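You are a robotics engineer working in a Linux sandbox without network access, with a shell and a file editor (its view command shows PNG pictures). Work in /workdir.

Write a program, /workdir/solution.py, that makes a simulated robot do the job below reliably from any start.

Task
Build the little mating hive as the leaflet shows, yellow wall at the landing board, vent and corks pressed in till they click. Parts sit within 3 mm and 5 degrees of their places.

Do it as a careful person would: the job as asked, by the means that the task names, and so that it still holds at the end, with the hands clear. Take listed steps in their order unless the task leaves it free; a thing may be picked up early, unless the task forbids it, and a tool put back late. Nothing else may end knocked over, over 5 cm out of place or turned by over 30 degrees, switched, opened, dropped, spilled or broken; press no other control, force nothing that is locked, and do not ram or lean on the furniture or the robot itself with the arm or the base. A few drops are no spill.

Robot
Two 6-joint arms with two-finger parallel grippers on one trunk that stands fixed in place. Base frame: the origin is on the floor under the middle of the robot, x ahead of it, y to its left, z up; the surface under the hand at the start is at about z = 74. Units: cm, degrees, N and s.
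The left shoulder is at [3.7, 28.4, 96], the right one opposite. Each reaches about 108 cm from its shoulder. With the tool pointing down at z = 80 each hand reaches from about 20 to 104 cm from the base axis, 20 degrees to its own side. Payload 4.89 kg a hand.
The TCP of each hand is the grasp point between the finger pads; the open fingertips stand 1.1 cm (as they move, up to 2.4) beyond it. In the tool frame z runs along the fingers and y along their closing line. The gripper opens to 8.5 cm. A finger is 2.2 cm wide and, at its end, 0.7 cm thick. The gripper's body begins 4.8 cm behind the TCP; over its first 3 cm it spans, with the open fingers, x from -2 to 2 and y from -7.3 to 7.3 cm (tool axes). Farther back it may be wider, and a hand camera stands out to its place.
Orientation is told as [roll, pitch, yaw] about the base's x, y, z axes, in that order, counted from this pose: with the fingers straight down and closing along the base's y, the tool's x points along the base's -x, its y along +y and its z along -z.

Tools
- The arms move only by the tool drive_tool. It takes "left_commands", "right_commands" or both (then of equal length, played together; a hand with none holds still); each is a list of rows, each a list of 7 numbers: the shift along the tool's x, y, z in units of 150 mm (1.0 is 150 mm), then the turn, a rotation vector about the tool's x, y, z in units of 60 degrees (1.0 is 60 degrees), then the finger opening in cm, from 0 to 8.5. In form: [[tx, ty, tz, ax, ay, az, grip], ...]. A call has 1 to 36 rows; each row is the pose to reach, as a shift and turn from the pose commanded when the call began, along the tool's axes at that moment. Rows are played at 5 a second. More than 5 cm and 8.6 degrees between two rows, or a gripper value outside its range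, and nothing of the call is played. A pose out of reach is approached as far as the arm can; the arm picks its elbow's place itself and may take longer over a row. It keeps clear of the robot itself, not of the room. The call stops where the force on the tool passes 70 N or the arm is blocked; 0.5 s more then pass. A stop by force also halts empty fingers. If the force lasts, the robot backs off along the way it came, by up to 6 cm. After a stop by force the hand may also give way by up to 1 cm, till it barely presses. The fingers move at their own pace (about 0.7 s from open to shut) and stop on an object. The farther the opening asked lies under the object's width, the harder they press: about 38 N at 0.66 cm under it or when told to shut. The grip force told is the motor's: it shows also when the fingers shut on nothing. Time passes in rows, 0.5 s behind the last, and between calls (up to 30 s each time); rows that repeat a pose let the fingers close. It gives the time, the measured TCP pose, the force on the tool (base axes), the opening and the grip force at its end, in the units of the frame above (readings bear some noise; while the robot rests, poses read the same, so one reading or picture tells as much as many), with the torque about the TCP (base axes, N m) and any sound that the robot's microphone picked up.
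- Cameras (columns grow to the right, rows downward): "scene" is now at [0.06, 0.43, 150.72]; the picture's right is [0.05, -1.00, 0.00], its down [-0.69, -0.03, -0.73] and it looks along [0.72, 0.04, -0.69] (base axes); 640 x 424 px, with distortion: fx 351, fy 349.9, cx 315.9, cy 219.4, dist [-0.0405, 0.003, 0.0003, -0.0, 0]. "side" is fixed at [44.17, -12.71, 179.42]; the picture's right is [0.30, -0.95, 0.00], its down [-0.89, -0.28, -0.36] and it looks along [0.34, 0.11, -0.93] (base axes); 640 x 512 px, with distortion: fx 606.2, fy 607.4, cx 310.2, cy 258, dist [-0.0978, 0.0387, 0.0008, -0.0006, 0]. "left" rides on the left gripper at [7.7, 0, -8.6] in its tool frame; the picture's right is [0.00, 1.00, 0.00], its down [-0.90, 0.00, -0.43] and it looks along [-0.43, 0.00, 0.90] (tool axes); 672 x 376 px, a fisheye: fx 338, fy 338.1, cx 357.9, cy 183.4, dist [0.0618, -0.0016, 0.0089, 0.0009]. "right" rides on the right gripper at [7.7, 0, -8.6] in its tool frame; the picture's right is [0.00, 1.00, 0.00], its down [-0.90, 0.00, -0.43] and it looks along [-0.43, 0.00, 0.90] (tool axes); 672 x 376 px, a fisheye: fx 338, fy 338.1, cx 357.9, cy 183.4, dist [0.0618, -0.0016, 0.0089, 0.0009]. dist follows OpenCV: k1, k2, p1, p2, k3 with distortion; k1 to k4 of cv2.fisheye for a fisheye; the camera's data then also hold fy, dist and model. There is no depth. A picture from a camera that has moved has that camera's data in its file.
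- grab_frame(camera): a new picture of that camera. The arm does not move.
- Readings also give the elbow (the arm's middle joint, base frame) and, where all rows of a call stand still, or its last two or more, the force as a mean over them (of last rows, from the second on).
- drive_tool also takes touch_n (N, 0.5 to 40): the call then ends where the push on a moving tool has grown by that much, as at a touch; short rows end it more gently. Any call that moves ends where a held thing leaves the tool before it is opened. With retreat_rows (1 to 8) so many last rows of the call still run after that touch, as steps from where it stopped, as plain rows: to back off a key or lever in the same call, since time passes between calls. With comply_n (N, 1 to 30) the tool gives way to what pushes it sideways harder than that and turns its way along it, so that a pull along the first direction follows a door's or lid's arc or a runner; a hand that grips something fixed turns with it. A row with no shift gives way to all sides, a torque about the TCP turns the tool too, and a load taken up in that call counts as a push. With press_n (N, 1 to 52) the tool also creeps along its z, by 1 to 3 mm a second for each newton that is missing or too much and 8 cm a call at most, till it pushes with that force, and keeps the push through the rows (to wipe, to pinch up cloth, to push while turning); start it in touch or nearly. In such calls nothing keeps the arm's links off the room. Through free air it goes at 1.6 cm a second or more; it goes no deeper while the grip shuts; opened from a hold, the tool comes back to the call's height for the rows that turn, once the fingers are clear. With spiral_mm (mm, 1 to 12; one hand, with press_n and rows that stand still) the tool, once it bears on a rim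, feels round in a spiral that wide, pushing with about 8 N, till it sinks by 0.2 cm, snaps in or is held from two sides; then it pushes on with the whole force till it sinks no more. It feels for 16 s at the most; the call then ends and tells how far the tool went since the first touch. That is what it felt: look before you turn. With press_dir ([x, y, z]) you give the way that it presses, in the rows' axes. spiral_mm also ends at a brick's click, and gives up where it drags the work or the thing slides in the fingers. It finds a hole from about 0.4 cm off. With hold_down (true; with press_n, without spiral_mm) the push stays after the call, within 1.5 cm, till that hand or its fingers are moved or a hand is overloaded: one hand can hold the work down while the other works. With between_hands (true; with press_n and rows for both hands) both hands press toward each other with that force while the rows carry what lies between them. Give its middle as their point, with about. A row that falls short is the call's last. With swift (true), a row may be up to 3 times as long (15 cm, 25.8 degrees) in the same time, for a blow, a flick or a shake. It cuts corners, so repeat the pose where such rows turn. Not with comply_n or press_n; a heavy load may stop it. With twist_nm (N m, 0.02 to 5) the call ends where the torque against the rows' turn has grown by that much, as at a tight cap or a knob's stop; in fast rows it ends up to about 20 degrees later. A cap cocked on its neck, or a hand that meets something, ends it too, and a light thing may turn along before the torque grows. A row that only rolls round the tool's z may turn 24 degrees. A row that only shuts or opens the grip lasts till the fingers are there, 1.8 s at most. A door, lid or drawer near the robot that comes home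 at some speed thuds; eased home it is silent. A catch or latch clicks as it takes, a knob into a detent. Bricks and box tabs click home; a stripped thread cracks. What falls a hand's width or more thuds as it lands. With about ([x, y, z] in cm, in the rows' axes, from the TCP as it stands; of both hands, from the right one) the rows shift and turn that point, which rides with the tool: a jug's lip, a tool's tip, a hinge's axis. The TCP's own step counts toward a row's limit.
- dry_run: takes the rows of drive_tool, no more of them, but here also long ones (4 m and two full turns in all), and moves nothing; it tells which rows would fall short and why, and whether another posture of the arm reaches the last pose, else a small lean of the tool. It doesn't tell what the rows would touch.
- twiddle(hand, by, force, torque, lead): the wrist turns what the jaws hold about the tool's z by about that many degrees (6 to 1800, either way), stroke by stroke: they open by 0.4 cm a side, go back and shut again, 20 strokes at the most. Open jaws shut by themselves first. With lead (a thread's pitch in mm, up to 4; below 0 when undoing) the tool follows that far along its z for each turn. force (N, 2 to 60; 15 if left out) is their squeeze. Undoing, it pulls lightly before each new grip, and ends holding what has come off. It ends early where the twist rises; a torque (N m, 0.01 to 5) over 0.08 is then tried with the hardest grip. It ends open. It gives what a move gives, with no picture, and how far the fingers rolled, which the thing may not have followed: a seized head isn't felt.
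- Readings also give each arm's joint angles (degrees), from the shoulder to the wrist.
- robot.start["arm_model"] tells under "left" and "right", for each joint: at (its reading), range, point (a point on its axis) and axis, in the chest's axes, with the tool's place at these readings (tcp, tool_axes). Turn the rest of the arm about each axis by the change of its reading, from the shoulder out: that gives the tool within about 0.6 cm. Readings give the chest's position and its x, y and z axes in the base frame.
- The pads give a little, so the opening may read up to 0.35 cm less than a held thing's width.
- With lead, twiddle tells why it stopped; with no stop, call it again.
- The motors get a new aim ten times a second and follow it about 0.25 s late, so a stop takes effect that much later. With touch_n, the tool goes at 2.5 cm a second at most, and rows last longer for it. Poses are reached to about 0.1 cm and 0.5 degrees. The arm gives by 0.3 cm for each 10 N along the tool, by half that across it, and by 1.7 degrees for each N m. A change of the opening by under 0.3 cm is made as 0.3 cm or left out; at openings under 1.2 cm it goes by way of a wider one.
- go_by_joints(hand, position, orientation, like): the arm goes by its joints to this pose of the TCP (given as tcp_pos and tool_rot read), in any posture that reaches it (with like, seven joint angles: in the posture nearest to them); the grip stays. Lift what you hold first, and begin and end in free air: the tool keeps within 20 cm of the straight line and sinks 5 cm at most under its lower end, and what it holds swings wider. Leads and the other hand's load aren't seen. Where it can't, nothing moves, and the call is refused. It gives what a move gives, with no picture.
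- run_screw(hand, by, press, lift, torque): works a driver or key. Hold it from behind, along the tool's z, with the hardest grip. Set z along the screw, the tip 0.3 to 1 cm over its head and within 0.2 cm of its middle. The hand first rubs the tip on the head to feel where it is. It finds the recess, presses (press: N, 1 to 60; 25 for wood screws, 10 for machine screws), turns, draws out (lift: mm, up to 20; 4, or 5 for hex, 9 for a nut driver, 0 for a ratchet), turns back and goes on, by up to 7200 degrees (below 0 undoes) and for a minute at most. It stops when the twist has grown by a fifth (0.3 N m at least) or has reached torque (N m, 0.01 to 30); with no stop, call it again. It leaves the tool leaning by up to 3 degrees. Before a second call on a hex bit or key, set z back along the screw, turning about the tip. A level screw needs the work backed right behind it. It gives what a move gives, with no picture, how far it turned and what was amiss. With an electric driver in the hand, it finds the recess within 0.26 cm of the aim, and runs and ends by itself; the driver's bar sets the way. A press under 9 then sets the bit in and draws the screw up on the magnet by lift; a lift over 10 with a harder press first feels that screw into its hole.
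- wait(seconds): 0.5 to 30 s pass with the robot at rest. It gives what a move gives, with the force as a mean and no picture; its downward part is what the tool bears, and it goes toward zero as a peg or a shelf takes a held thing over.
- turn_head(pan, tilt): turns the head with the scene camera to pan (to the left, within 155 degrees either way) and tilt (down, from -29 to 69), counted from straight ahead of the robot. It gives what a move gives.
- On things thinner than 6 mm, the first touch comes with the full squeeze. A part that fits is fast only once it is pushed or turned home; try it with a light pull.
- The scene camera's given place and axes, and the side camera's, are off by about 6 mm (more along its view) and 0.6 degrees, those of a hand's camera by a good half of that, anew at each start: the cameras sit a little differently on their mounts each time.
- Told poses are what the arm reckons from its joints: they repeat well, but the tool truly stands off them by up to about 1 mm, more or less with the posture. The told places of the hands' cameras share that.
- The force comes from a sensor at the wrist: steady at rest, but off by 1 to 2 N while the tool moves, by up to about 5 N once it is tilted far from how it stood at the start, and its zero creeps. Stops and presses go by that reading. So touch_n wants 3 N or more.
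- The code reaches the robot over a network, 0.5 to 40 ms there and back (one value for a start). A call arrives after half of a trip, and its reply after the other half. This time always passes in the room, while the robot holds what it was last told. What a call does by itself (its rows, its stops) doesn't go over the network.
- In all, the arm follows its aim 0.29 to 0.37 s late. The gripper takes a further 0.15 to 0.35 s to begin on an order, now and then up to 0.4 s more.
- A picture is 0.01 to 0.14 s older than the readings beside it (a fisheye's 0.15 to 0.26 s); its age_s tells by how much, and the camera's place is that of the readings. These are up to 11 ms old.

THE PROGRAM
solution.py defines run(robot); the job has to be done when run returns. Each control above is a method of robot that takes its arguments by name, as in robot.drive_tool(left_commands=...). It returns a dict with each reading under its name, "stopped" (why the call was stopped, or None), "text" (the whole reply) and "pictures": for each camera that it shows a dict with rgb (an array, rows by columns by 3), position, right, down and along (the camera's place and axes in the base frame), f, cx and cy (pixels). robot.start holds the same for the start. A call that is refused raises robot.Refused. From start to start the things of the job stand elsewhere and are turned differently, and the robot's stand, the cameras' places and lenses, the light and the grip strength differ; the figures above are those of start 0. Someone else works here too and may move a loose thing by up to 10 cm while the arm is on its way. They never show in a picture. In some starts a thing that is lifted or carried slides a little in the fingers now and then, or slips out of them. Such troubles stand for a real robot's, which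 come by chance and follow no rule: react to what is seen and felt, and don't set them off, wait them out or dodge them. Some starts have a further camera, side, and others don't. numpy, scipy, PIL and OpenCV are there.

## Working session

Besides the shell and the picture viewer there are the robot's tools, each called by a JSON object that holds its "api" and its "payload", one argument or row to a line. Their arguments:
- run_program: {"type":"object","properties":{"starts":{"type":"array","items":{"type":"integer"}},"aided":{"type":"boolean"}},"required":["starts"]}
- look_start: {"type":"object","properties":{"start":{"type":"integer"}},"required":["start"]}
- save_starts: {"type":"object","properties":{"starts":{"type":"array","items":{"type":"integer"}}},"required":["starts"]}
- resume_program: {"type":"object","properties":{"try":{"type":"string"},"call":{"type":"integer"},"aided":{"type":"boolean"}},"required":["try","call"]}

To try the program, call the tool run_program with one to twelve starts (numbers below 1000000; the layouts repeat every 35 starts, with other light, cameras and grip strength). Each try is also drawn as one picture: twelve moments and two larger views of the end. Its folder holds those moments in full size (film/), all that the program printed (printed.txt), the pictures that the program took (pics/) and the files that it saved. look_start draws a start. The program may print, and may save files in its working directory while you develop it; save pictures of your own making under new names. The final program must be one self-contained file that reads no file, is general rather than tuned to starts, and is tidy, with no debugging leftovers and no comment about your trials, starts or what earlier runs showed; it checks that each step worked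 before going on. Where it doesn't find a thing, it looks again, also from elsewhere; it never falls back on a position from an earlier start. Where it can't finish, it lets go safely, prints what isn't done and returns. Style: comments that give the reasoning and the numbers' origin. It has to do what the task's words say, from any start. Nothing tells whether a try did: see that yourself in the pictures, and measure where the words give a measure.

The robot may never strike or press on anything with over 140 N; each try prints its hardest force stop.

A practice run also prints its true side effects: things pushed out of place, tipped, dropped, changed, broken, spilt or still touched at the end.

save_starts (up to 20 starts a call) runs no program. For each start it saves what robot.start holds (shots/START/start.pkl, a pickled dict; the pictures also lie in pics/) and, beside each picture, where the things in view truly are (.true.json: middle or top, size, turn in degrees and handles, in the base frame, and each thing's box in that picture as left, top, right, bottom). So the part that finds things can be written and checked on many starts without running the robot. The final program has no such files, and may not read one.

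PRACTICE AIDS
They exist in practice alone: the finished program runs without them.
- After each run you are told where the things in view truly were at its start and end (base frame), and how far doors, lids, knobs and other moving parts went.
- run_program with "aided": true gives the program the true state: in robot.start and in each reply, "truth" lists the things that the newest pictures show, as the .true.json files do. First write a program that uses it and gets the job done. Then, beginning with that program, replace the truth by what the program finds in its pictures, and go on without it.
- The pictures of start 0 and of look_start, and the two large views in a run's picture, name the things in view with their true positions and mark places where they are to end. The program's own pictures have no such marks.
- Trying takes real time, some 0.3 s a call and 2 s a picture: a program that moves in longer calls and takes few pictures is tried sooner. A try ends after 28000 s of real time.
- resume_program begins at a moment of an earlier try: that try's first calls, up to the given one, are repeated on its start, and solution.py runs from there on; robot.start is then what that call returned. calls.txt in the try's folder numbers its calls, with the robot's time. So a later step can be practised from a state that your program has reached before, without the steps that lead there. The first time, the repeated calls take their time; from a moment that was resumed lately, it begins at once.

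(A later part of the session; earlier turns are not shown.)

```bash
cd /workdir && cat src/70_planning.py
```

```text
# ---------------------------------------------------------------- planning

SIDES = ('left', 'right')
PARKED = {'left': tool(38, 54, 108), 'right': tool(38, -54, 108)}

# How each part is held: its width there, the opening on the way in and on letting go, the lowest
# height that the pads may reach, and the places (x, y) and tool yaws to choose from.  The depths
# follow from the room beside the part in its rack and in the hive.
ACROSS, ALONG, ANY = (0, 180), (90, -90), range(0, 360, 30)
HOLDS = {
    'floor': (2.25, 4.4, 4.4, 11.35, [(x, y) for x in (-10.475, 10.475) for y in (-5.675, 5.675)], ALONG),
    'vent': (1.6, 3.8, 3.0, 1.0, [(0, 0)], ANY),
    'end wall': (1.0, 3.0, 2.6, 6.4, [(0, 0), (-2, 0), (2, 0)], ACROSS),
    'yellow wall': (1.0, 3.0, 2.6, 6.4, [(0, 0), (-3.5, 0), (3.5, 0)], ACROSS),
    'white wall': (1.0, 3.0, 2.6, 6.4, [(0, 0), (-3.5, 0), (3.5, 0)], ACROSS),
    'gate': (5.4, 7.0, 6.2, 3.7, [(0, 0)], ALONG),
    'feeder': (1.0, 2.4, 1.8, 8.2, [(0, 0)], ACROSS),
    'excluder': (0.6, 2.8, 1.3, 8.35, [(0, 0), (-2, 0), (2, 0)], ACROSS),
    'frame': (1.7, 2.6, 2.1, 7.4, [(0, 0), (-2, 0), (2, 0)], ACROSS),
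    'crown board': (1.6, 3.8, 3.0, 0.85, [(0, 0), (0, -2.5), (0, 2.5)], ALONG),
    'cork': (3.0, 5.2, 4.2, 0.72, [(0, 0)], ANY),
    'roof': (1.7, 3.9, 3.2, 3.95, [(0, 0), (-2, 0), (2, 0)], ACROSS),
}
# Where the fingers have no room at the very end, a part that is guided by then is let go a little early.
DROPS = {'frame': (0, 0.25, 0.5), 'excluder': (0, 0.25, 0.5), 'gate': (0, 0.6, 1.2, 1.8)}


class Grip:
    """A way to hold a part: the tool's pose in the part's frame, and the openings that go with it."""

    def __init__(self, pose, width, opening, release, cost):
        self.pose, self.width, self.opening, self.release, self.cost = pose, width, opening, release, cost


@functools.cache
def grips(name, fine=False):
    """All ways to hold a part.  A tilt about the closing line lengthens the reach, but upright is best."""
    width, opening, release, lowest, places, yaws = HOLDS[name]
    tilts = (17,) if name == 'gate' else range(-45, 46, 3 if fine else 15)
    found = []
    for (x, y), yaw, tilt in itertools.product(places, range(0, 360, 5) if fine and yaws is ANY else yaws, tilts):
        tips = tool(x, y, lowest + 1.1 * abs(np.sin(np.radians(tilt))), yaw, tilt)
        if name == 'gate':
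            # No finger fits between gate and wall: the pads take its edges, flush with its inner face.
            tips = tips @ frame(x=1.1 - 0.13)
        pose = tips @ frame(z=-fingertip(width))
        body = np.array(hand_boxes(opening)[2:])
        if clearance(solids(pose, body), solids(np.eye(4), SHAPES[name].boxes)) > 0.02:
            off_middle = 0 if name == 'floor' else np.hypot(x, y)
            found.append(Grip(pose, width, opening, release, (tilt / 20) ** 2 + 0.3 * off_middle))
    return found


def turns(name):
    """The turns about the vertical that leave a part the same."""
    yaws = ANY if SHAPES[name].round else (0,) if name in ('floor', 'yellow wall', 'white wall') else ACROSS
    return np.array([frame(yaw=yaw) for yaw in yaws])


def strain(side, poses, height):
    """A cost for reaching poses and the ones so much higher: 0 when easy, infinite when out of reach."""
    spare = np.minimum(spare_reach(side, poses), spare_reach(side, raised(poses, height)))
    return np.where(spare > 0, np.maximum(0, 1 - spare / 5), np.inf)


def lift_for(part):
    """How far a part has to rise straight up to be out of its rack."""
    return max(3.0, RACKS[part.name][0][1][2] + 1.3) if part.name in RACKS else 3.0


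def hover_for(name, seat):
    """How far over its seat a part is lined up."""
    return ENTRIES[name][0] + 1.6 - seat[2, 3]


def hand_room(side, pose, gap, obstacles, height):
    """The least room round a hand that comes straight down to a pose from so much higher."""
    return min(clearance(arm_solids(side, raised(pose, step), gap), obstacles) for step in np.linspace(0, height, 4))


class Plan:
    """Which arm takes a part how, and where the part ends."""

    def __init__(self, side, grip, turn, drop, cost):
        self.side, self.grip, self.turn, self.drop, self.cost = side, grip, turn, drop, cost


def takings(part, obstacles):
    """The arms and grips with which a part can be taken where it stands, with their costs.

    At the end of the reach or in a tight corner, only a grip between the usual ones may fit.
    """
    options = []
    for choice in (grips(part.name), grips(part.name, fine=True)):
        poses = part.pose @ np.array([grip.pose for grip in choice])
        for side in SIDES:
            for grip, pose, cost in zip(choice, poses, strain(side, poses, max(lift_for(part), 5.0))):
                room = hand_room(side, pose, grip.opening, obstacles, 6.0) if cost < np.inf else 0
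                if room > 0.08:
                    options.append((grip.cost + cost + max(0, 0.5 - room), side, grip))
        if options:
            break
    return options


def plans(part, target, hover, obstacles):
    """Ways to bring a part to a target, the best first."""
    variants, ranked = turns(part.name), []
    for cost, side, grip in takings(part, obstacles):
        ends = target @ variants @ grip.pose
        swing = 1 - ends[:, :3, 1] @ (part.pose @ grip.pose)[:3, 1]
        costs = cost + strain(side, ends, hover + 1) + 0.1 * swing + abs(posture(side, ends)[1]) / 600
        ranked += [(total, side, grip, turn) for total, turn in zip(costs, variants) if total < np.inf]
    ranked.sort(key=lambda option: option[0])
    for batch in range(0, len(ranked), 60):
        found = []
        for cost, side, grip, turn in ranked[batch:batch + 60]:
            for drop in DROPS.get(part.name, (0,)):
                room = hand_room(side, raised(target @ turn @ grip.pose, drop), grip.release, obstacles, hover)
                if room > 0.06:
                    found.append(Plan(side, grip, turn, drop, cost + max(0, 0.5 - room)))
                    break
        yield from sorted(found, key=lambda plan: plan.cost)


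def route(side, start, goal, gap, load, obstacles, margin=1.3):
    """Rows from one pose to another that keep the hand and its load (solids in the tool frame) clear, or None.

    The way leads straight up, across and straight down; the longer ones rise higher and pull in
    toward the shoulder, where the arm has more room to turn.
    """
    def room(pose):
        carried = np.hstack([carry(pose, load[:, :3]), load[:, 3:6], (load[:, 6:].reshape(-1, 3) @ pose[:3, :3].T).reshape(-1, 9)])
        return clearance(joined([arm_solids(side, pose, gap), carried]), obstacles, margin + 0.1)

    def corners(pose, height, pull):
        rises = [rise for rise in np.linspace(0, height - pose[2, 3], 12) if spare_reach(side, raised(pose, rise)) > 0]
        inward = unit(SHOULDER[:2] * [1, 1 if side == 'left' else -1] - pose[:2, 3])
        return [pose, raised(pose, max(rises, default=0)), shifted(pose, [*(pull * inward), height - pose[2, 3]])]

    @functools.cache
    def passable(first, second, need):
        poses = np.array(line(side, np.reshape(first, (4, 4)), np.reshape(second, (4, 4)), 2.0))
        return spare_reach(side, poses).min() > -0.2 and all(room(pose) > need for pose in poses)

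    needs = [min(margin, room(start) - 0.1), margin, margin, margin, min(margin, room(goal) - 0.1)]
    pulls = (0, 7, 16, 28)
    for rise, one, other in sorted(itertools.product((0, 2, 4, 7, 10, 14, 19), pulls, pulls),
                                   key=lambda way: 2 * way[0] + way[1] + way[2]):
        height = max(start[2, 3], goal[2, 3]) + rise
        points = corners(start, height, one) + corners(goal, height, other)[::-1]
        legs = [(first, second, need) for first, second, need in zip(points, points[1:], needs)
                if norm(between(first, second)) > 1e-3]
        if all(passable(tuple(first.ravel()), tuple(second.ravel()), need) for first, second, need in legs):
            return [pose for first, second, _ in legs for pose in line(side, first, second, 4.0) + [second]]
    return None


def best_plan(part, target, hover, obstacles):
    """The best way to bring a part to a target for which there is also a free route, or None."""
    for plan in itertools.islice(plans(part, target, hover, obstacles), 12):
        start = raised(part.pose @ plan.grip.pose, lift_for(part))
        goal = raised(target @ plan.turn @ plan.grip.pose, hover)
        if route(plan.side, start, goal, plan.grip.width, solids(inverse(plan.grip.pose), part.shape.boxes), obstacles):
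            return plan
    return None


def target_for(name, seat, hive):
    """Where a part is brought to.  The gate keeps a little off the wall, which it would scrape on its way down."""
    return hive.pose @ frame(y=-0.7 if name == 'gate' else 0) @ seat


def footprint(rows):
    """Points 1 cm apart over the outlines of some solids, seen from above."""
    outlines = []
    for row in rows:
        ticks = [np.linspace(-half, half, int(2 * half) + 2) for half in row[3:6]]
        outlines.append(row[:3] + np.stack(np.meshgrid(*ticks), -1).reshape(-1, 3) @ row[6:].reshape(3, 3))
    return np.unique(np.vstack([np.zeros((0, 3)), *outlines])[:, :2].round(1), axis=0)


def distances(poses, shape, rows):
    """For each of many standing poses of a shape, how far it keeps from some solids, seen from above."""
    if not len(rows):
        return np.full(len(poses), np.inf)
    own = footprint(solids(np.eye(4), shape.boxes))
    points = own @ poses[:, :2, :2].transpose(0, 2, 1) + poses[:, None, :2, 3]
    return KDTree(footprint(rows)).query(points, distance_upper_bound=20)[0].min(1)


MOVABLE = ('vent', 'cork', 'feeder')        # small things that may be set aside and stand safely anywhere
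ELBOW_ROOM = 4.0                            # so far a small thing must stand from others for the hand to take it


def workable(bench, site, in_way, steps):
    """Goes through the steps in thought, with the floor at a site: can every part be brought to it?"""
    if not all(takings(part, bench.obstacles([part])) for part in in_way):
        return False
    trial, hive = copy.copy(bench), Part('floor', site, bench.named('floor')[0].shape)
    trial.parts = [part for part in bench.parts if part.name != 'floor' and part not in in_way] + [hive]
    for name, seat in steps:
        part = trial.nearest(name, site @ seat)
        if part:
            obstacles = trial.obstacles([part, *trial.named(*MOVABLE)])
            if not (takings(part, obstacles) if name in MOVABLE else
                    best_plan(part, target_for(name, seat, hive), hover_for(name, seat), obstacles)):
                return False
            trial.parts.remove(part)
        hive.shape = hive.shape.plus(SHAPES[name], seat)
    return True


def building_sites(bench, steps):
    """Places for the floor from which every part can be reached, best first, each with the parts in its way.

    The racks lie within the right arm's reach and the covers within the left one's, and the floor
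    mostly stands too far out for both; so it is moved to where the two arms' reaches overlap.
    """
    floor = bench.named('floor')[0]
    sites = np.array([floor.pose] + [frame(x, y, TABLE, yaw) for yaw in (-90, -80, -100, 0, 90, 180)
                                     for x in np.arange(55, 90, 1.0) for y in np.arange(-40, 40, 1.5)])
    plate = np.array([[x, y, 0, 1] for x in (-11.6, 11.6) for y in (-6.8, 6.8)])
    edge = bench.room((sites @ plate.T).transpose(0, 2, 1)).min(1)
    sites, edge = sites[edge > 0.9], edge[edge > 0.9]
    loose = bench.named(*MOVABLE)
    apart = distances(sites, floor.shape, joined([bench.standing([floor, *loose]), bench.foreign]))
    # The hand is 15 cm wide where it takes the gate by its edges.
    usable = (apart > 1.0) & (distances(sites, floor.shape, joined([part.solids() for part in bench.named('gate')])) > 5.5)
    sites, cost = sites[usable], (np.maximum(0, 2.5 - edge) + np.maximum(0, 2.5 - apart))[usable] / 2
    in_way = np.array([distances(sites, floor.shape, part.solids()) < ELBOW_ROOM for part in loose]).reshape(len(loose), -1)
    cost += 1.5 * in_way.sum(0)

    def easiest(options, targets, hover):
        return np.min([np.full(len(sites), np.inf)] + [(cost + strain(side, ends @ grip.pose, hover + 1))
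                                                       for cost, side, grip in options for ends in targets], 0)

    moved = norm(sites[:, :2, 3] - floor.pose[:2, 3]) + abs(wrap(heading(sites) - heading(floor.pose))) / 5
    cost += np.where(moved > 0, 1 + moved / 40 + easiest(takings(floor, bench.obstacles([floor])), [sites], 10), 0)
    built = floor.shape
    options = {part: takings(part, bench.obstacles([part, floor, *loose])) for part in bench.parts if part is not floor}
    for name, seat in steps:
        hive, hover = solids(np.eye(4), built.boxes), hover_for(name, seat)

        @functools.cache
        def fitting(grip):
            return [seat @ turn for turn in turns(name)[::3 if SHAPES[name].round else 1]
                    if clearance(solids(raised(seat @ turn @ grip.pose, max(DROPS.get(name, (0,)))), hand_boxes(grip.release)), hive) > 0.06]

        for part in bench.named(name):
            best = np.min([np.full(len(sites), np.inf)] + [easiest([option], [sites @ end for end in fitting(option[2])], hover)
                                                           for option in options[part]], 0)
            # A small thing can be passed from one arm to the other by way of the table.
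            cost += (np.minimum(best, 3) if name in MOVABLE else best) / len(bench.named(name))
        built = built.plus(SHAPES[name], seat)
    for _ in range(40):
        if not np.isfinite(cost).any():
            return
        site, blocking = sites[cost.argmin()], [part for part, blocks in zip(loose, in_way[:, cost.argmin()]) if blocks]
        if workable(bench, site, blocking, steps):
            yield site, blocking
        cost[norm(sites[:, :2, 3] - site[:2, 3]) + abs(wrap(heading(sites) - heading(site))) / 5 < 2.2] = np.inf


def spare_places(bench, part, keep_clear=joined([]), sides=SIDES):
    """Free places on the table to set a part down, best first: near, roomy and in reach of the given arms."""
    places = np.array([frame(x, y, TABLE, yaw) for yaw in ((0,) if part.shape.round else (0, 90, 180, -90))
                       for x in np.arange(55, 92, 1.5) for y in np.arange(-60, 70, 1.5)])
    corners = np.array([[x, y, 0, 1] for x, y in itertools.product(*zip(part.shape.low[:2], part.shape.high[:2]))])
    places = places[bench.room((places @ corners.T).transpose(0, 2, 1)).min(1) > 2]
    apart = distances(places, part.shape, joined([bench.standing([part]), bench.foreign, keep_clear]))
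    cost = norm(places[:, :2, 3] - part.home[:2, 3]) / 30 + np.where(apart > ELBOW_ROOM - 1, np.maximum(0, 7 - apart), np.inf)
    strains = np.array([strain(side, places @ tool(0, 0, part.shape.high[2] + 2), 6) for side in sides])
    cost += strains.min(0) + 2 * np.minimum(strains.max(0), 1.5)
    return places[np.argsort(cost)[:np.isfinite(cost).sum()]]
```

```bash
cd /workdir && head -260 src/80_job.py
```

```text
# ---------------------------------------------------------------- the job

# Where the hand cameras look from (x, y, tool yaw, tilt): first over the whole table from 42 cm up,
# then, if a part is still missing, from the sides into the gaps between the tall parts.
OUTLOOKS = {'left': [(56, 22, 0, 5), (70, 22, 0, 12), (70, 52, 0, 12), (56, 52, 0, 5)],
            'right': [(56, -8, 0, 5), (70, -8, 0, 12), (70, -38, 0, 12), (56, -38, 0, 5)]}
SIDE_LOOKS = {'left': [(80, 45, -70, 5), (78, 22, -50, 10), (78, 30, 50, 10)],
              'right': [(80, -42, 70, 5), (78, -20, 50, 10), (78, -30, -50, 10)]}
NEARBY = 0.6, 0.6, 0.06, 0.1, 0.1           # how far a standing thing may be off its last measure, but for its yaw
GUIDES = {'gate': ['yellow wall'], 'excluder': ['yellow wall', 'white wall'], 'frame': ['yellow wall', 'white wall']}
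SNAP_FITS = 'vent', 'cork'
SNAP_FORCE = 50                             # push fits take up to 45 N
# The steps by which an end that bears is slid across its slot: as wide as the slots' play, to 3 mm either way.
PROBES = 0.1 * np.diff([0, 1, -1, -2, 0, 2, 3, 1, -1, -3, -1, 1, 0])


def level(pose, height):
    return frame(*pose[:2, 3], height, heading(pose))


class Builder:
    def __init__(self, robot):
        self.robot = robot
        self.arms = {side: Arm(robot, side) for side in SIDES}
        self.bench = Bench()
        self.hive, self.built = None, 0
        self.astray = []                    # parts that are not where they were thought to be

    # ------------------------------------------------------------ moving about

    def held(self, arm):
        return next((part for part in self.bench.parts if part.arm is arm), None)

    def way(self, arm, goal, gap):
        others = [arm_solids(other.side, other.aim, other.gap) for other in self.arms.values() if other is not arm]
        load = self.held(arm).solids() if self.held(arm) else joined([])
        return route(arm.side, arm.aim, goal, gap, load, joined([self.bench.obstacles(), *others]))

    def travel(self, arm, goal, opening=None):
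        gap = max(arm.gap, opening or 0)
        for _ in range(4):                  # the fingers open only where they have room
            if gap > arm.gap + 0.3 and clearance(arm_solids(arm.side, arm.aim, gap), self.bench.obstacles()) < 0.5:
                arm.rise(2.5)
        rows = self.way(arm, goal, gap)
        if rows is None:
            raise Trouble('no free way for the %s arm' % arm.side)
        arm.sweep(rows or [goal], opening)

    def park(self, arm):
        if norm(between(arm.aim, PARKED[arm.side])) > 1:
            self.travel(arm, PARKED[arm.side])

    def use(self, side):
        """Gives the table to one arm."""
        self.park(self.arms['left' if side == 'right' else 'right'])
        return self.arms[side]

    # ------------------------------------------------------------ looking

    def look(self, arm):
        return View(arm, self.robot.grab_frame(camera=arm.side)['pictures'][arm.side])

    def look_from(self, outlooks):
        views = []
        for side, spots in outlooks.items():
            for x, y, yaw, tilt in spots:
                arm, pose = self.use(side), tool(x, y, TABLE + 42, yaw, tilt) @ frame(*-EYE)
                if spare_reach(side, pose) > 0 and self.way(arm, pose, 8.5) is not None:
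                    self.travel(arm, pose, 8.5)
                    views.append(self.look(arm))
        return views

    def look_round(self, point):
        """Views of one place from several sides, by the arm that stands nearer to it."""
        side = 'left' if point[1] > 0 else 'right'
        # With a tilt of 5 degrees the camera looks at what lies 24 cm ahead of it.
        spots = [(*carry(frame(*point, yaw=yaw), [-ahead, 0, 0])[:2], yaw, 5)
                 for yaw, ahead in ((0, 30), (-45, 20), (45, 20), (0, 10))]
        return self.look_from({side: spots})

    def survey(self):
        self.bench = Bench()
        views, fingers = self.look_from(OUTLOOKS), []
        for arm in self.arms.values():
            own = [view for view in views if view.arm is arm]
            if not own:
                raise Trouble('the %s arm cannot look over the table' % arm.side)
            arm.cast = find_cast(own)
            fingers.append(find_mount(arm, own))
        self.bench.take_stock(views, fingers)
        if self.bench.missing():
            self.bench.take_stock(views + self.look_from(SIDE_LOOKS), fingers)
        if self.bench.missing():
            raise Trouble('not found: ' + ', '.join(self.bench.missing()))
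        self.hive = self.bench.named('floor')[0]
        TRACE('surveyed', self)

    def sight(self, views, part, spread=None):
        """Corrects a standing part's pose by pictures.  False if it doesn't show there; then the pose stays.

        A wide search finds some edges anywhere, so it has to find more of them than a fit on the spot.
        """
        before = part.pose
        part.pose = level(before, before[2, 3])
        locate(views, part, doubt(*NEARBY, 0.1 if part.shape.round else 3) if spread is None else spread, self.bench.scenery)
        TRACE('sight', self, views[0], part, before)
        seen = part.support > (0.3 if norm(between(before, part.pose)[:2]) < 0.3 else 0.42)
        part.pose = level(part.pose, before[2, 3]) if seen else before
        return seen

    def confirm(self, view, part, spread=None):
        if not self.sight([view], part, spread):
            self.astray.append(part)
            raise Trouble('the %s is not where it should be' % part.name)

    def refind(self, part, views, area):
        """Looks for a part in the hive, in its rack and on the table.  True if it shows."""
        places = [self.hive.pose @ STEPS[self.built][1]] if self.built < len(STEPS) and STEPS[self.built][0] == part.name else []
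        places += [part.home] if part.name in RACKS else []
        found = []
        for place in places:
            there = Part(part.name, place)
            fit(views, {there: doubt(0.2, 0.1, 0.03, 0.3, 0.3, 0.5)}, self.bench.scenery, reaches=(4, 2.5, 1.5))
            TRACE('tried', self, part.name, place[:3, 3], there.support, there.hits)
            there.pose = level(there.pose, place[2, 3])
            found += [there] if there.support > 0.4 else []
        chart = self.bench.chart(views, area)
        for rest in resting_poses(part.name):
            there = self.bench.find(part.name, part.shape, chart, rest)
            TRACE('found', self, part.name, rest[2], there and (there.pose[:3, 3], there.support, there.hits))
            found += [there] if there else []
        if found:
            part.pose = max(found, key=lambda there: there.support * there.hits ** 0.5).pose
        return bool(found)

    def search(self, part):
        """Finds a part that was moved or has fallen: round its last place first, then all over the table."""
        if part in self.bench.parts:
            self.bench.parts.remove(part)
        point = part.pose[:2, 3]
        views = self.look_round(point)
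        TRACE('views', self, views, part)
        reach = 13 + norm(part.shape.high[:2])
        if not (views and self.refind(part, views, (np.maximum(point - reach, AREA[0]), np.minimum(point + reach, AREA[1])))
                or self.refind(part, views + self.look_from(OUTLOOKS), AREA)):
            raise Trouble('cannot find the ' + part.name)
        self.bench.parts.append(part)
        self.astray.remove(part)

    def recheck(self):
        """After a trouble of unknown cause: looks whether everything still stands where it stood."""
        views = self.look_from(OUTLOOKS)
        for part in list(self.bench.parts):
            if part.name not in RACKS and not self.sight(views, part):
                self.bench.parts.remove(part)
                self.refind(part, views, AREA)
                self.bench.parts.append(part)
        self.bench.map_table(self.bench.chart(views))

    # ------------------------------------------------------------ taking a part

    def plan(self, part, target, hover, but=()):
        return best_plan(part, target, hover, self.bench.obstacles([part, *but]))

    def take(self, part, plan):
        """Takes a part as planned and lifts it clear."""
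        arm, grip = self.use(plan.side), plan.grip
        TRACE('plan', self, part, plan)
        self.travel(arm, raised(part.pose @ grip.pose, 5), grip.opening)
        for _ in range(2):
            self.confirm(self.look(arm), part)
            pose = part.pose @ grip.pose
            arm.line_up(raised(pose, 5))
            if arm.move(pose, step=0.5, touch_n=4):
                if arm.grasp(grip.width):
                    part.arm, part.grip, part.home, part.pose = arm, grip, part.pose, inverse(grip.pose)
                    arm.rise(lift_for(part))
                    return arm
                arm.release(grip.opening)
            arm.rise(pose[2, 3] + 5 - arm.aim[2, 3])
        self.astray.append(part)
        raise Trouble('could not take the ' + part.name)

    def check_hold(self, view, part):
        """Measures how the part lies between the pads.  It can slide and turn only in their plane.

        A wall is seen edge on, which tells little about its depth and less about its turn; so a slide
        downward, and then any slide, is believed only if it explains the picture clearly better.
        """
        pads_plane = inverse(part.pose)
        before = part.pose

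        def scenery(seen_in, _):
            return self.bench.scenery(seen_in, part)

        slipped, turned = copy.copy(part), copy.copy(part)
        slipped.pose = before @ frame(z=-0.9)
        fit([view], {part: doubt(0.08, 0.03, 0.04, 0.15, 0.3, 0.15, about=pads_plane)}, scenery)
        locate([view], slipped, doubt(0.15, 0.03, 0.8, 0.15, 0.5, 0.15, about=level(pads_plane, pads_plane[2, 3])), scenery)
        locate([view], turned, doubt(0.7, 0.03, 1.2, 0.15, 7, 0.15, about=pads_plane), scenery)
        TRACE('sight', self, view, part, before)
        TRACE('slipped', self, slipped.support, between(before, slipped.pose), 'turned', turned.support, between(before, turned.pose))
        if slipped.support > 1.15 * part.support and between(before, slipped.pose)[2] < -0.15:
            part.pose, part.support = slipped.pose, slipped.support
        if turned.support > max(1.5 * part.support, 0.4):
            part.pose, part.support = turned.pose, turned.support

    # ------------------------------------------------------------ setting a part down

    def lower(self, arm, goal):
        """Goes straight down to the goal, slowly at the end.  Gives the height over it at which the hand was stopped."""
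        rows, height = [], arm.aim[2, 3] - goal[2, 3]
        while height > -0.6:
            height -= 0.12 if height < 1.2 else 0.4
            rows.append(raised(goal, height))
        arm.play(rows, touch_n=3)
        arm.aim = raised(goal, arm.aim[2, 3] - goal[2, 3])
        return arm.pose[2, 3] - goal[2, 3]

    def feel_in(self, arm, seat, entries, drop=0):
        """Lowers the held part into its seat, or to the drop's height over it.  True if it got there.

        The slots have no lead-in and half a millimetre of play, and a long part turns between the pads
        under 3 N at its end.  So at the entries it goes down in small steps and reads the force at rest.
        Where it bears, the torque tells on which end; that end is slid to and fro across its slot
        and drawn off the slot's far side, until the push is gone.
        """
        part = self.held(arm)
        half, inward = part.shape.high[0], -1 if part.name == 'roof' else 1
        levels, end = [*entries, 0], drop or -0.6
        height = (arm.aim @ part.pose)[2, 3] - seat[2, 3]
        along, across, tries, wary = 0.0, np.zeros(2), np.zeros(2, int), 0

        def pose(over):
            return seat @ frame(along, across.mean(), over, np.degrees((across[1] - across[0]) / (2 * half))) @ inverse(part.pose)

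        def load():
            arm.move(pose(height), rest=5)
            return np.r_[arm.force @ seat[:3, :3], 100 * arm.torque @ seat[:3, :3]]

        free = load()
        while height > end:
            clear_to = max([entry + 0.4 for entry in levels if entry - 0.5 < height] + [end])
            if height - clear_to > 0.2 and wary <= 0:
                # Once both ends are well in their slots, only friction can hold the part back.
                depth = min([entry - height for entry in levels if entry > height], default=-1)
                clear_to = max(clear_to, height - 2.2) if 0 < depth < 2.5 else clear_to
                if arm.move(pose(clear_to), step=0.4, touch_n=3 if depth < 2.5 else 10):
                    height = clear_to
                else:
                    height, wary = (arm.pose @ part.pose)[2, 3] - seat[2, 3], 4
                    TRACE('touched', self, height)
                continue
            height, wary = height - 0.15, wary - 1
            while (felt := load() - free)[2] > max(1.6, 14 / half):
                spot = (((arm.pose @ part.pose)[2, 3] - arm.pose[2, 3]) * felt[0] - felt[4]) / felt[2] / half
                TRACE('bears', self, height, felt, spot, along, across)
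                if height < max(0.5, drop + 0.15):
```

```bash
cd /workdir && tail -n +261 src/80_job.py; cat dev/trace.py
```

```text
                    return True
                ends = np.array([spot < 0.3, spot > -0.3])
                if tries[ends].max() == len(PROBES):
                    return False
                across[ends] += PROBES[tries[ends].max()]
                tries[ends] = tries[ends].max() + 1
                if height > levels[0] - 2.5:
                    along = np.clip(along + inward * 0.05 * (int(ends[0]) - int(ends[1])), -0.45, 0.45)
                wary = 4
        return drop > 0

    def press_in(self, arm, goal):
        """Lowers a round part into its hole and presses it home.  True if it got into the hole."""
        arm.heard.clear()
        down = (goal[:3, :3].T @ [0, 0, -1]).tolist()
        # The plug is 0.6 cm long, and the catch takes 0.2 cm before its end.
        if self.lower(arm, goal) > 0.4:
            arm.play([arm.aim] * 3, press_n=12, press_dir=down, spiral_mm=5)
        TRACE('lowered', self, arm.pose[2, 3] - goal[2, 3])
        if arm.pose[2, 3] - goal[2, 3] > 0.45 and 'snap' not in arm.heard:
            return False
        arm.play([arm.aim] * 12, press_n=SNAP_FORCE, press_dir=down)
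        TRACE('pressed', self, arm.pose[2, 3] - goal[2, 3], arm.force, arm.heard)
        return True

    def press_on(self, part):
        """Presses on top of a part with the shut fingers.  True if it clicks."""
        _, side, grip = min(takings(part, self.bench.obstacles([part])), key=lambda option: option[0], default=(0, None, None))
        if not side:
            raise Trouble('cannot reach the %s to press it' % part.name)
        # A tilted hand presses with the lower edge of its fingertips.
        arm, pose = self.use(side), part.pose @ grip.pose
        pose[:3, 3] = carry(part.pose, [0, 0, part.shape.high[2]])
        pose = pose @ frame(x=np.sign(pose[2, 0].round(1)) * 1.0, z=-fingertip(0))
        self.travel(arm, raised(pose, 3), 0)
        arm.heard.clear()
        self.lower(arm, pose)
        arm.play([arm.aim] * 15, press_n=SNAP_FORCE + 2, press_dir=(pose[:3, :3].T @ [0, 0, -1]).tolist())
        arm.rise(5)
        return 'snap' in arm.heard

    def let_go(self, arm, place):
        part = self.held(arm)
        arm.release(part.grip.release)
        part.arm, part.pose = None, level(arm.pose @ part.pose, place[2, 3])
        arm.rise(5)

    def put(self, arm, place):
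        """Sets the held part on the table, or into its rack."""
        part = self.held(arm)
        entry = RACKS[part.name][0][1][2] if part.name in RACKS and place[2, 3] > TABLE + 0.2 else 0
        self.travel(arm, raised(place, max(3, entry + 1.6)) @ inverse(part.pose))
        self.check_hold(self.look(arm), part)
        goal = place @ inverse(part.pose)
        arm.line_up(raised(goal, max(3, entry + 1.6)))
        if not (self.feel_in(arm, place, [entry]) if entry else self.lower(arm, goal) < 0.8):
            arm.rise(3)
            raise Trouble('cannot set the %s down' % part.name)
        self.let_go(arm, place)
        self.confirm(self.look(arm), part)

    def shift(self, part, places):
        """Moves a part to the first of some free places on the table to which it can be brought."""
        for place in places:
            plan = self.plan(part, place, 3.0)
            if plan:
                return self.put(self.take(part, plan), place @ plan.turn)
        raise Trouble('no room to move the %s to' % part.name)

    def clear_way(self, part, target, hover):
        """Sets aside the small things that keep the hand from bringing a part to a target."""
        loose = [other for other in self.bench.named(*MOVABLE) if other is not part]
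        plan = None if self.plan(part, target, hover) else self.plan(part, target, hover, loose)
        if plan:
            needed = joined([solids(target, part.shape.boxes)] + [arm_solids(plan.side, pose @ plan.grip.pose, plan.grip.opening)
                                                                  for pose in (part.pose, target @ plan.turn)])
            for other in loose:
                if clearance(other.solids(), needed) < 1.5:
                    self.shift(other, spare_places(self.bench, other, needed[needed[:, 2] < TABLE + 20])[:60:4])

    # ------------------------------------------------------------ building

    def site_floor(self):
        """Step 1: sets the floor down where every part can be brought to it."""
        for site, in_way in building_sites(self.bench, STEPS[self.built:]):
            TRACE('site', self, site, in_way)
            stays = np.allclose(site, self.hive.pose)
            if stays or self.plan(self.hive, site, 3.0, self.bench.named(*MOVABLE)):
                plate = solids(site, self.hive.shape.boxes)
                for part in in_way:
                    self.shift(part, spare_places(self.bench, part, plate)[:60:4])
                if not stays:
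                    self.clear_way(self.hive, site, 3.0)
                    self.shift(self.hive, [site])
                return
        raise Trouble('no place for the hive within reach')

    def seat_pose(self, view, name, seat):
        """Where the seat is now.  Notches and rails go with their walls, which have 1 mm of play lengthwise."""
        slides = []
        for guide in GUIDES.get(name, []):
            nominal = self.hive.pose @ dict(STEPS)[guide]
            wall = Part(guide, nominal)
            fit([view], {wall: doubt(0.1, 0.03, 0.02, 0.1, 0.05, 0.1)}, self.bench.scenery, reaches=(3, 2, 1.5))
            slides.append(between(nominal, wall.pose)[:2])
        if not slides:
            return self.hive.pose @ seat
        skew = np.degrees((slides[0][0] - slides[-1][0]) / 11.4)
        return self.hive.pose @ shifted(seat, [*np.mean(slides, 0), 0]) @ frame(yaw=skew)

    def off_seat(self, part, seat):
        """How far a part is from a seat, as a share of the allowed 5 degrees and 3 mm (with 0.5 mm for the measure's error)."""
        errors = [between(self.hive.pose @ seat @ turn, part.pose) for turn in turns(part.name)]
        return min(max(norm(error[:3]) / 0.35, norm(error[3:5 if part.shape.round else 6]) / 5) for error in errors)

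    def bring(self, part, seat):
        """Takes a part for its seat.  If no arm reaches both, the part or else the hive is moved first."""
        target, hover = target_for(part.name, seat, self.hive), hover_for(part.name, seat)

        def onward(place):
            return any(plans(Part(part.name, place), target, hover, self.bench.obstacles([part])))

        self.clear_way(part, target, hover)
        plan = self.plan(part, target, hover)
        if not plan:
            if part.name in MOVABLE:
                self.shift(part, filter(onward, spare_places(self.bench, part)[:200:4]))
            else:
                self.site_floor()
            target = target_for(part.name, seat, self.hive)
            self.clear_way(part, target, hover)
            plan = self.plan(part, target, hover)
        if not plan:
            raise Trouble('no grip reaches both the %s and its place' % part.name)
        return self.take(part, plan), plan, raised(target @ plan.turn, hover)

    def insert(self, part, seat):
        arm, plan, over = self.bring(part, seat)
        hover = hover_for(part.name, seat)
        for _ in range(3):
            self.travel(arm, over @ inverse(part.pose))
            view = self.look(arm)
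            self.check_hold(view, part)
            if part.name != 'roof':         # the roof hides the hive, so the last measure has to do
                self.confirm(view, self.hive)
            place = self.seat_pose(view, part.name, seat) @ plan.turn
            goal = place @ inverse(part.pose)
            arm.line_up(raised(goal, hover))
            if (self.press_in(arm, goal) if part.name in SNAP_FITS else
                    self.feel_in(arm, place, [entry - seat[2, 3] for entry in ENTRIES[part.name]], plan.drop)):
                break
            arm.rise(goal[2, 3] + hover - arm.aim[2, 3])
        else:
            raise Trouble('the %s does not go in' % part.name)
        part.clicked = 'snap' in arm.heard
        self.let_go(arm, place)
        view = self.look(arm)
        if part.name != 'roof':
            self.confirm(view, self.hive)
        if part.name in SNAP_FITS and part.clicked:
            part.pose = self.hive.pose @ seat
        else:
            part.pose = self.hive.pose @ seat @ plan.turn
            self.confirm(view, part, doubt(0.4, 0.15, 0.03, 0.3, 0.3, 1))

    def build_in(self):
        """Does the leaflet's next step."""
        name, seat = STEPS[self.built]
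        part = self.bench.nearest(name, self.hive.pose @ seat)
        if self.off_seat(part, seat) > 1:
            self.insert(part, seat)
        TRACE('off seat', self, self.off_seat(part, seat))
        if self.off_seat(part, seat) > 1:
            raise Trouble('the %s sits off its place' % name)
        if name in SNAP_FITS and not part.clicked and not self.press_on(part):
            raise Trouble('the %s does not click' % name)
        self.bench.parts.remove(part)
        self.hive.shape = self.hive.shape.plus(part.shape, seat)
        self.built += 1

    # ------------------------------------------------------------ after a trouble

    def empty_hands(self):
        """Puts back what a hand still holds: where it came from or, failing that, on the table."""
        for arm in self.arms.values():
            part = self.held(arm)
            if part and arm.holding:
                try:
                    self.put(arm, part.home)
                except Trouble:
                    places = (place for place in spare_places(self.bench, part, sides=[arm.side])[:60:4]
                              if self.way(arm, raised(place, 3) @ inverse(part.pose), arm.gap))
                    if not arm.holding or (place := next(places, None)) is None:
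                        raise
                    self.put(arm, place)
            elif part:
                part.arm, part.pose = None, arm.pose @ part.pose
                self.bench.parts.remove(part)
                self.astray.append(part)

    def persist(self, step):
        """Does a step.  After a trouble it frees the hands, finds out how things stand and tries again."""
        for attempt in range(5):
            try:
                if attempt and self.hive:
                    self.empty_hands()
                    if not self.astray:
                        self.recheck()
                    for part in list(self.astray):
                        self.search(part)
                return step()
            except Trouble as trouble:
                print(trouble)
                TRACE('TROUBLE', self, trouble)
        raise Trouble('gave up')

    def finish(self):
        self.empty_hands()
        for arm in self.arms.values():
            self.park(arm)

    def build(self):
        if not self.hive:
            self.persist(self.survey)
            self.persist(self.site_floor)
        while self.built < len(STEPS):
            TRACE('step', self, self.built, STEPS[self.built][0])
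            self.persist(self.build_in)


def run(robot):
    builder = Builder(robot)
    try:
        builder.build()
    except Trouble:
        print('Not built in:', ', '.join(name for name, _ in STEPS[builder.built:]))
    for _ in range(3):
        try:
            return builder.finish()
        except Trouble as trouble:
            print(trouble)
import time as _time, pickle as _pickle, traceback as _tb, io as _io
np.set_printoptions(suppress=True,linewidth=200,precision=2)
LOG=[]; _N=[0]; _T0=_time.time(); _CALLS=[0]; _TRUTH=[None]
def _w(*a):
    with open('log.txt','a') as f: print('%3d'%_CALLS[0],*a,file=f)
def _p(T): return '(%.2f %.2f %.2f y%.1f)'%(*T[:3,3],heading(T))
_CL=('Builder','Arm','Bench','Part','Shape','View','Grip','Plan')
class _P(_pickle.Pickler):
    def persistent_id(s,o):
        if isinstance(o,type) and o.__name__ in _CL: return ('class',o.__name__)
        if isinstance(o,_Robot): return ('robot',)
        if isinstance(o,Shape):
            for k,v in SHAPES.items():
                if v is o: return ('shape',k)
        if isinstance(o,np.ndarray) and o.ndim==3 and o.shape[0]>300 and o.shape[2]==3 and o.shape[1]>300:
            return ('png',cv2.imencode('.png',o)[1].tobytes()) if o.dtype==np.uint8 else ('none',)
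def _load(f,robot=None):
    class U(_pickle.Unpickler):
        def persistent_load(s,p):
            return {'class':lambda:globals()[p[1]],'robot':lambda:robot,'shape':lambda:SHAPES[p[1]],'none':lambda:None,
                    'png':lambda:cv2.imdecode(np.frombuffer(p[1],np.uint8),1)}[p[0]]()
    return U(open(f,'rb')).load()
def _dump(o,f):
    with open(f,'wb') as h: _P(h).dump(o)
_NAMES={'floor':'hive floor','yellow wall':'yellow front wall','white wall':'white long wall','end wall':'end wall','frame':'comb frame','excluder':'queen excluder','feeder':'feeder tub','gate':'entrance gate','crown board':'crown board','roof':'hive roof','vent':'vent insert','cork':'cork stopper'}
def _truth(name,T):
    th=_TRUTH[0]
    if not th: return ''
    th=th['things'] if isinstance(th,dict) else th
    sh=SHAPES[name]; c=carry(T,(sh.low+sh.high)/2)
    if name=='floor': c=carry(T,[0,-1.5,6.9])
    ts=[t for t in th if t.get('name')==_NAMES[name]]
    if not ts: return 'no truth'
    t=min(ts,key=lambda t:norm(np.array(t['centre'])-c))
    return 'TRUE-est %s yaw %.1f tilt %s (est %.1f) z %s'%(T[:3,:3].T@(np.array(t['centre'])-c),(t['yaw']-heading(T)+45)%90-45,t.get('tilt'),np.degrees(np.arccos(min(1,T[2,2]))),t['foot_top_z'])
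def TRACE(kind,B,*a):
    if kind=='sight':
        view,part,before=a; _N[0]+=1
        _w('  sight#%d'%_CALLS[0],part.name,'held' if part.arm else '','sup %.2f hits %d'%(part.support,part.hits),between(before,part.pose),_truth(part.name,part.seen_from(view)))
        _dump((B,view,part,before),'v%03d_%s.pkl'%(_CALLS[0],part.name.replace(' ','_')))
    elif kind=='surveyed': _dump(B,'surveyed.pkl'); _w('SURVEY',[x.mount for x in B.arms.values()],['%s %.2f'%(p.name[:4],p.support) for p in B.bench.parts])
    elif kind=='off seat':
        th=_TRUTH[0]; th=th and (th['things'] if isinstance(th,dict) else th); name,seat=STEPS[B.built]; e=''
        fl=[t for t in th or [] if t['name']=='hive floor']; ts=[t for t in th or [] if t['name']==_NAMES[name]]
        if fl and ts:
            F=frame(*fl[0]['centre'],fl[0]['yaw'])@frame(0,1.5,-6.9); sh=SHAPES[name]; c=carry(seat,(sh.low+sh.high)/2)
            t=min(ts,key=lambda t:norm(carry(inverse(F),t['centre'])-c)); e='TRUE %s yaw %.1f tilt %s'%(carry(inverse(F),t['centre'])-c,(t['yaw']-fl[0]['yaw']+45)%90-45,t.get('tilt'))
        _w('   off seat %.2f'%a[0],name,e)
    elif kind=='views': _dump((B,*a),'views%03d.pkl'%_CALLS[0])
    elif kind=='step': _dump(B,'ck%03d.pkl'%_CALLS[0]); _w('STEP',*a,'t=%.0f'%(_time.time()-_T0))
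    elif kind=='plan':
        part,plan=a; g=plan.grip.pose
        _w('PLAN',part.name,_p(part.pose),plan.side,'grip',g[:3,3],'tilt %.0f'%np.degrees(np.arcsin(g[2,0])),'drop',plan.drop,'cost %.1f'%plan.cost)
    elif kind=='site': _w('SITE',_p(a[0]),[p.name for p in a[1]])
    elif kind=='text': _w('  ',[l for l in a[0].text.split('\n') if not any(k in l for k in('tcp_pos','joint','elbow','chest','head','torque','rot')) and not l.startswith('left_' if a[0].side=='right' else 'right_')])
    else: _w('  ',kind,*[round(float(x),2) if isinstance(x,(float,np.floating)) else x for x in a])
class _Robot:
    def __init__(s,r): s.r=r; s.start=r.start; s.Refused=r.Refused
    def __getattr__(s,k):
        def call(**kw):
            _CALLS[0]+=1; out=getattr(s.r,k)(**kw)
            if out.get('truth'): _TRUTH[0]=out['truth']
            with open('replies.txt','a') as f: print(_CALLS[0],k,{a:(len(b) if 'commands' in a else b) for a,b in kw.items()},out['text'].replace('\n',' | '),file=f)
            snd=[l for l in out['text'].split('\n') if any(w in l.lower() for w in('sound','click','thud','heard'))]
            if snd: _w('   SOUND',[x[:160] for x in snd])
            if out.get('stopped') and 'changed by' not in str(out['stopped']): _w('   STOP',out['stopped'])
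            return out
        return call
_run=run; _Builder=Builder
def run(robot):
    global Builder
    robot=_Robot(robot)
    if RESUME:
        B=_load(RESUME,robot); _CALLS[0]=int(RESUME[-7:-4]) if RESUME[-8]=='k' else int(RESUME[-8:-4])
        _Builder.__new__=lambda cls,*a: B if a and a[0] is robot else object.__new__(cls)
        _Builder.__init__=lambda s,r: None
    try: _run(robot)
    except Exception: _w(_tb.format_exc()); print(_tb.format_exc()[-600:])
    _w('END t=%.0f'%(_time.time()-_T0))
```

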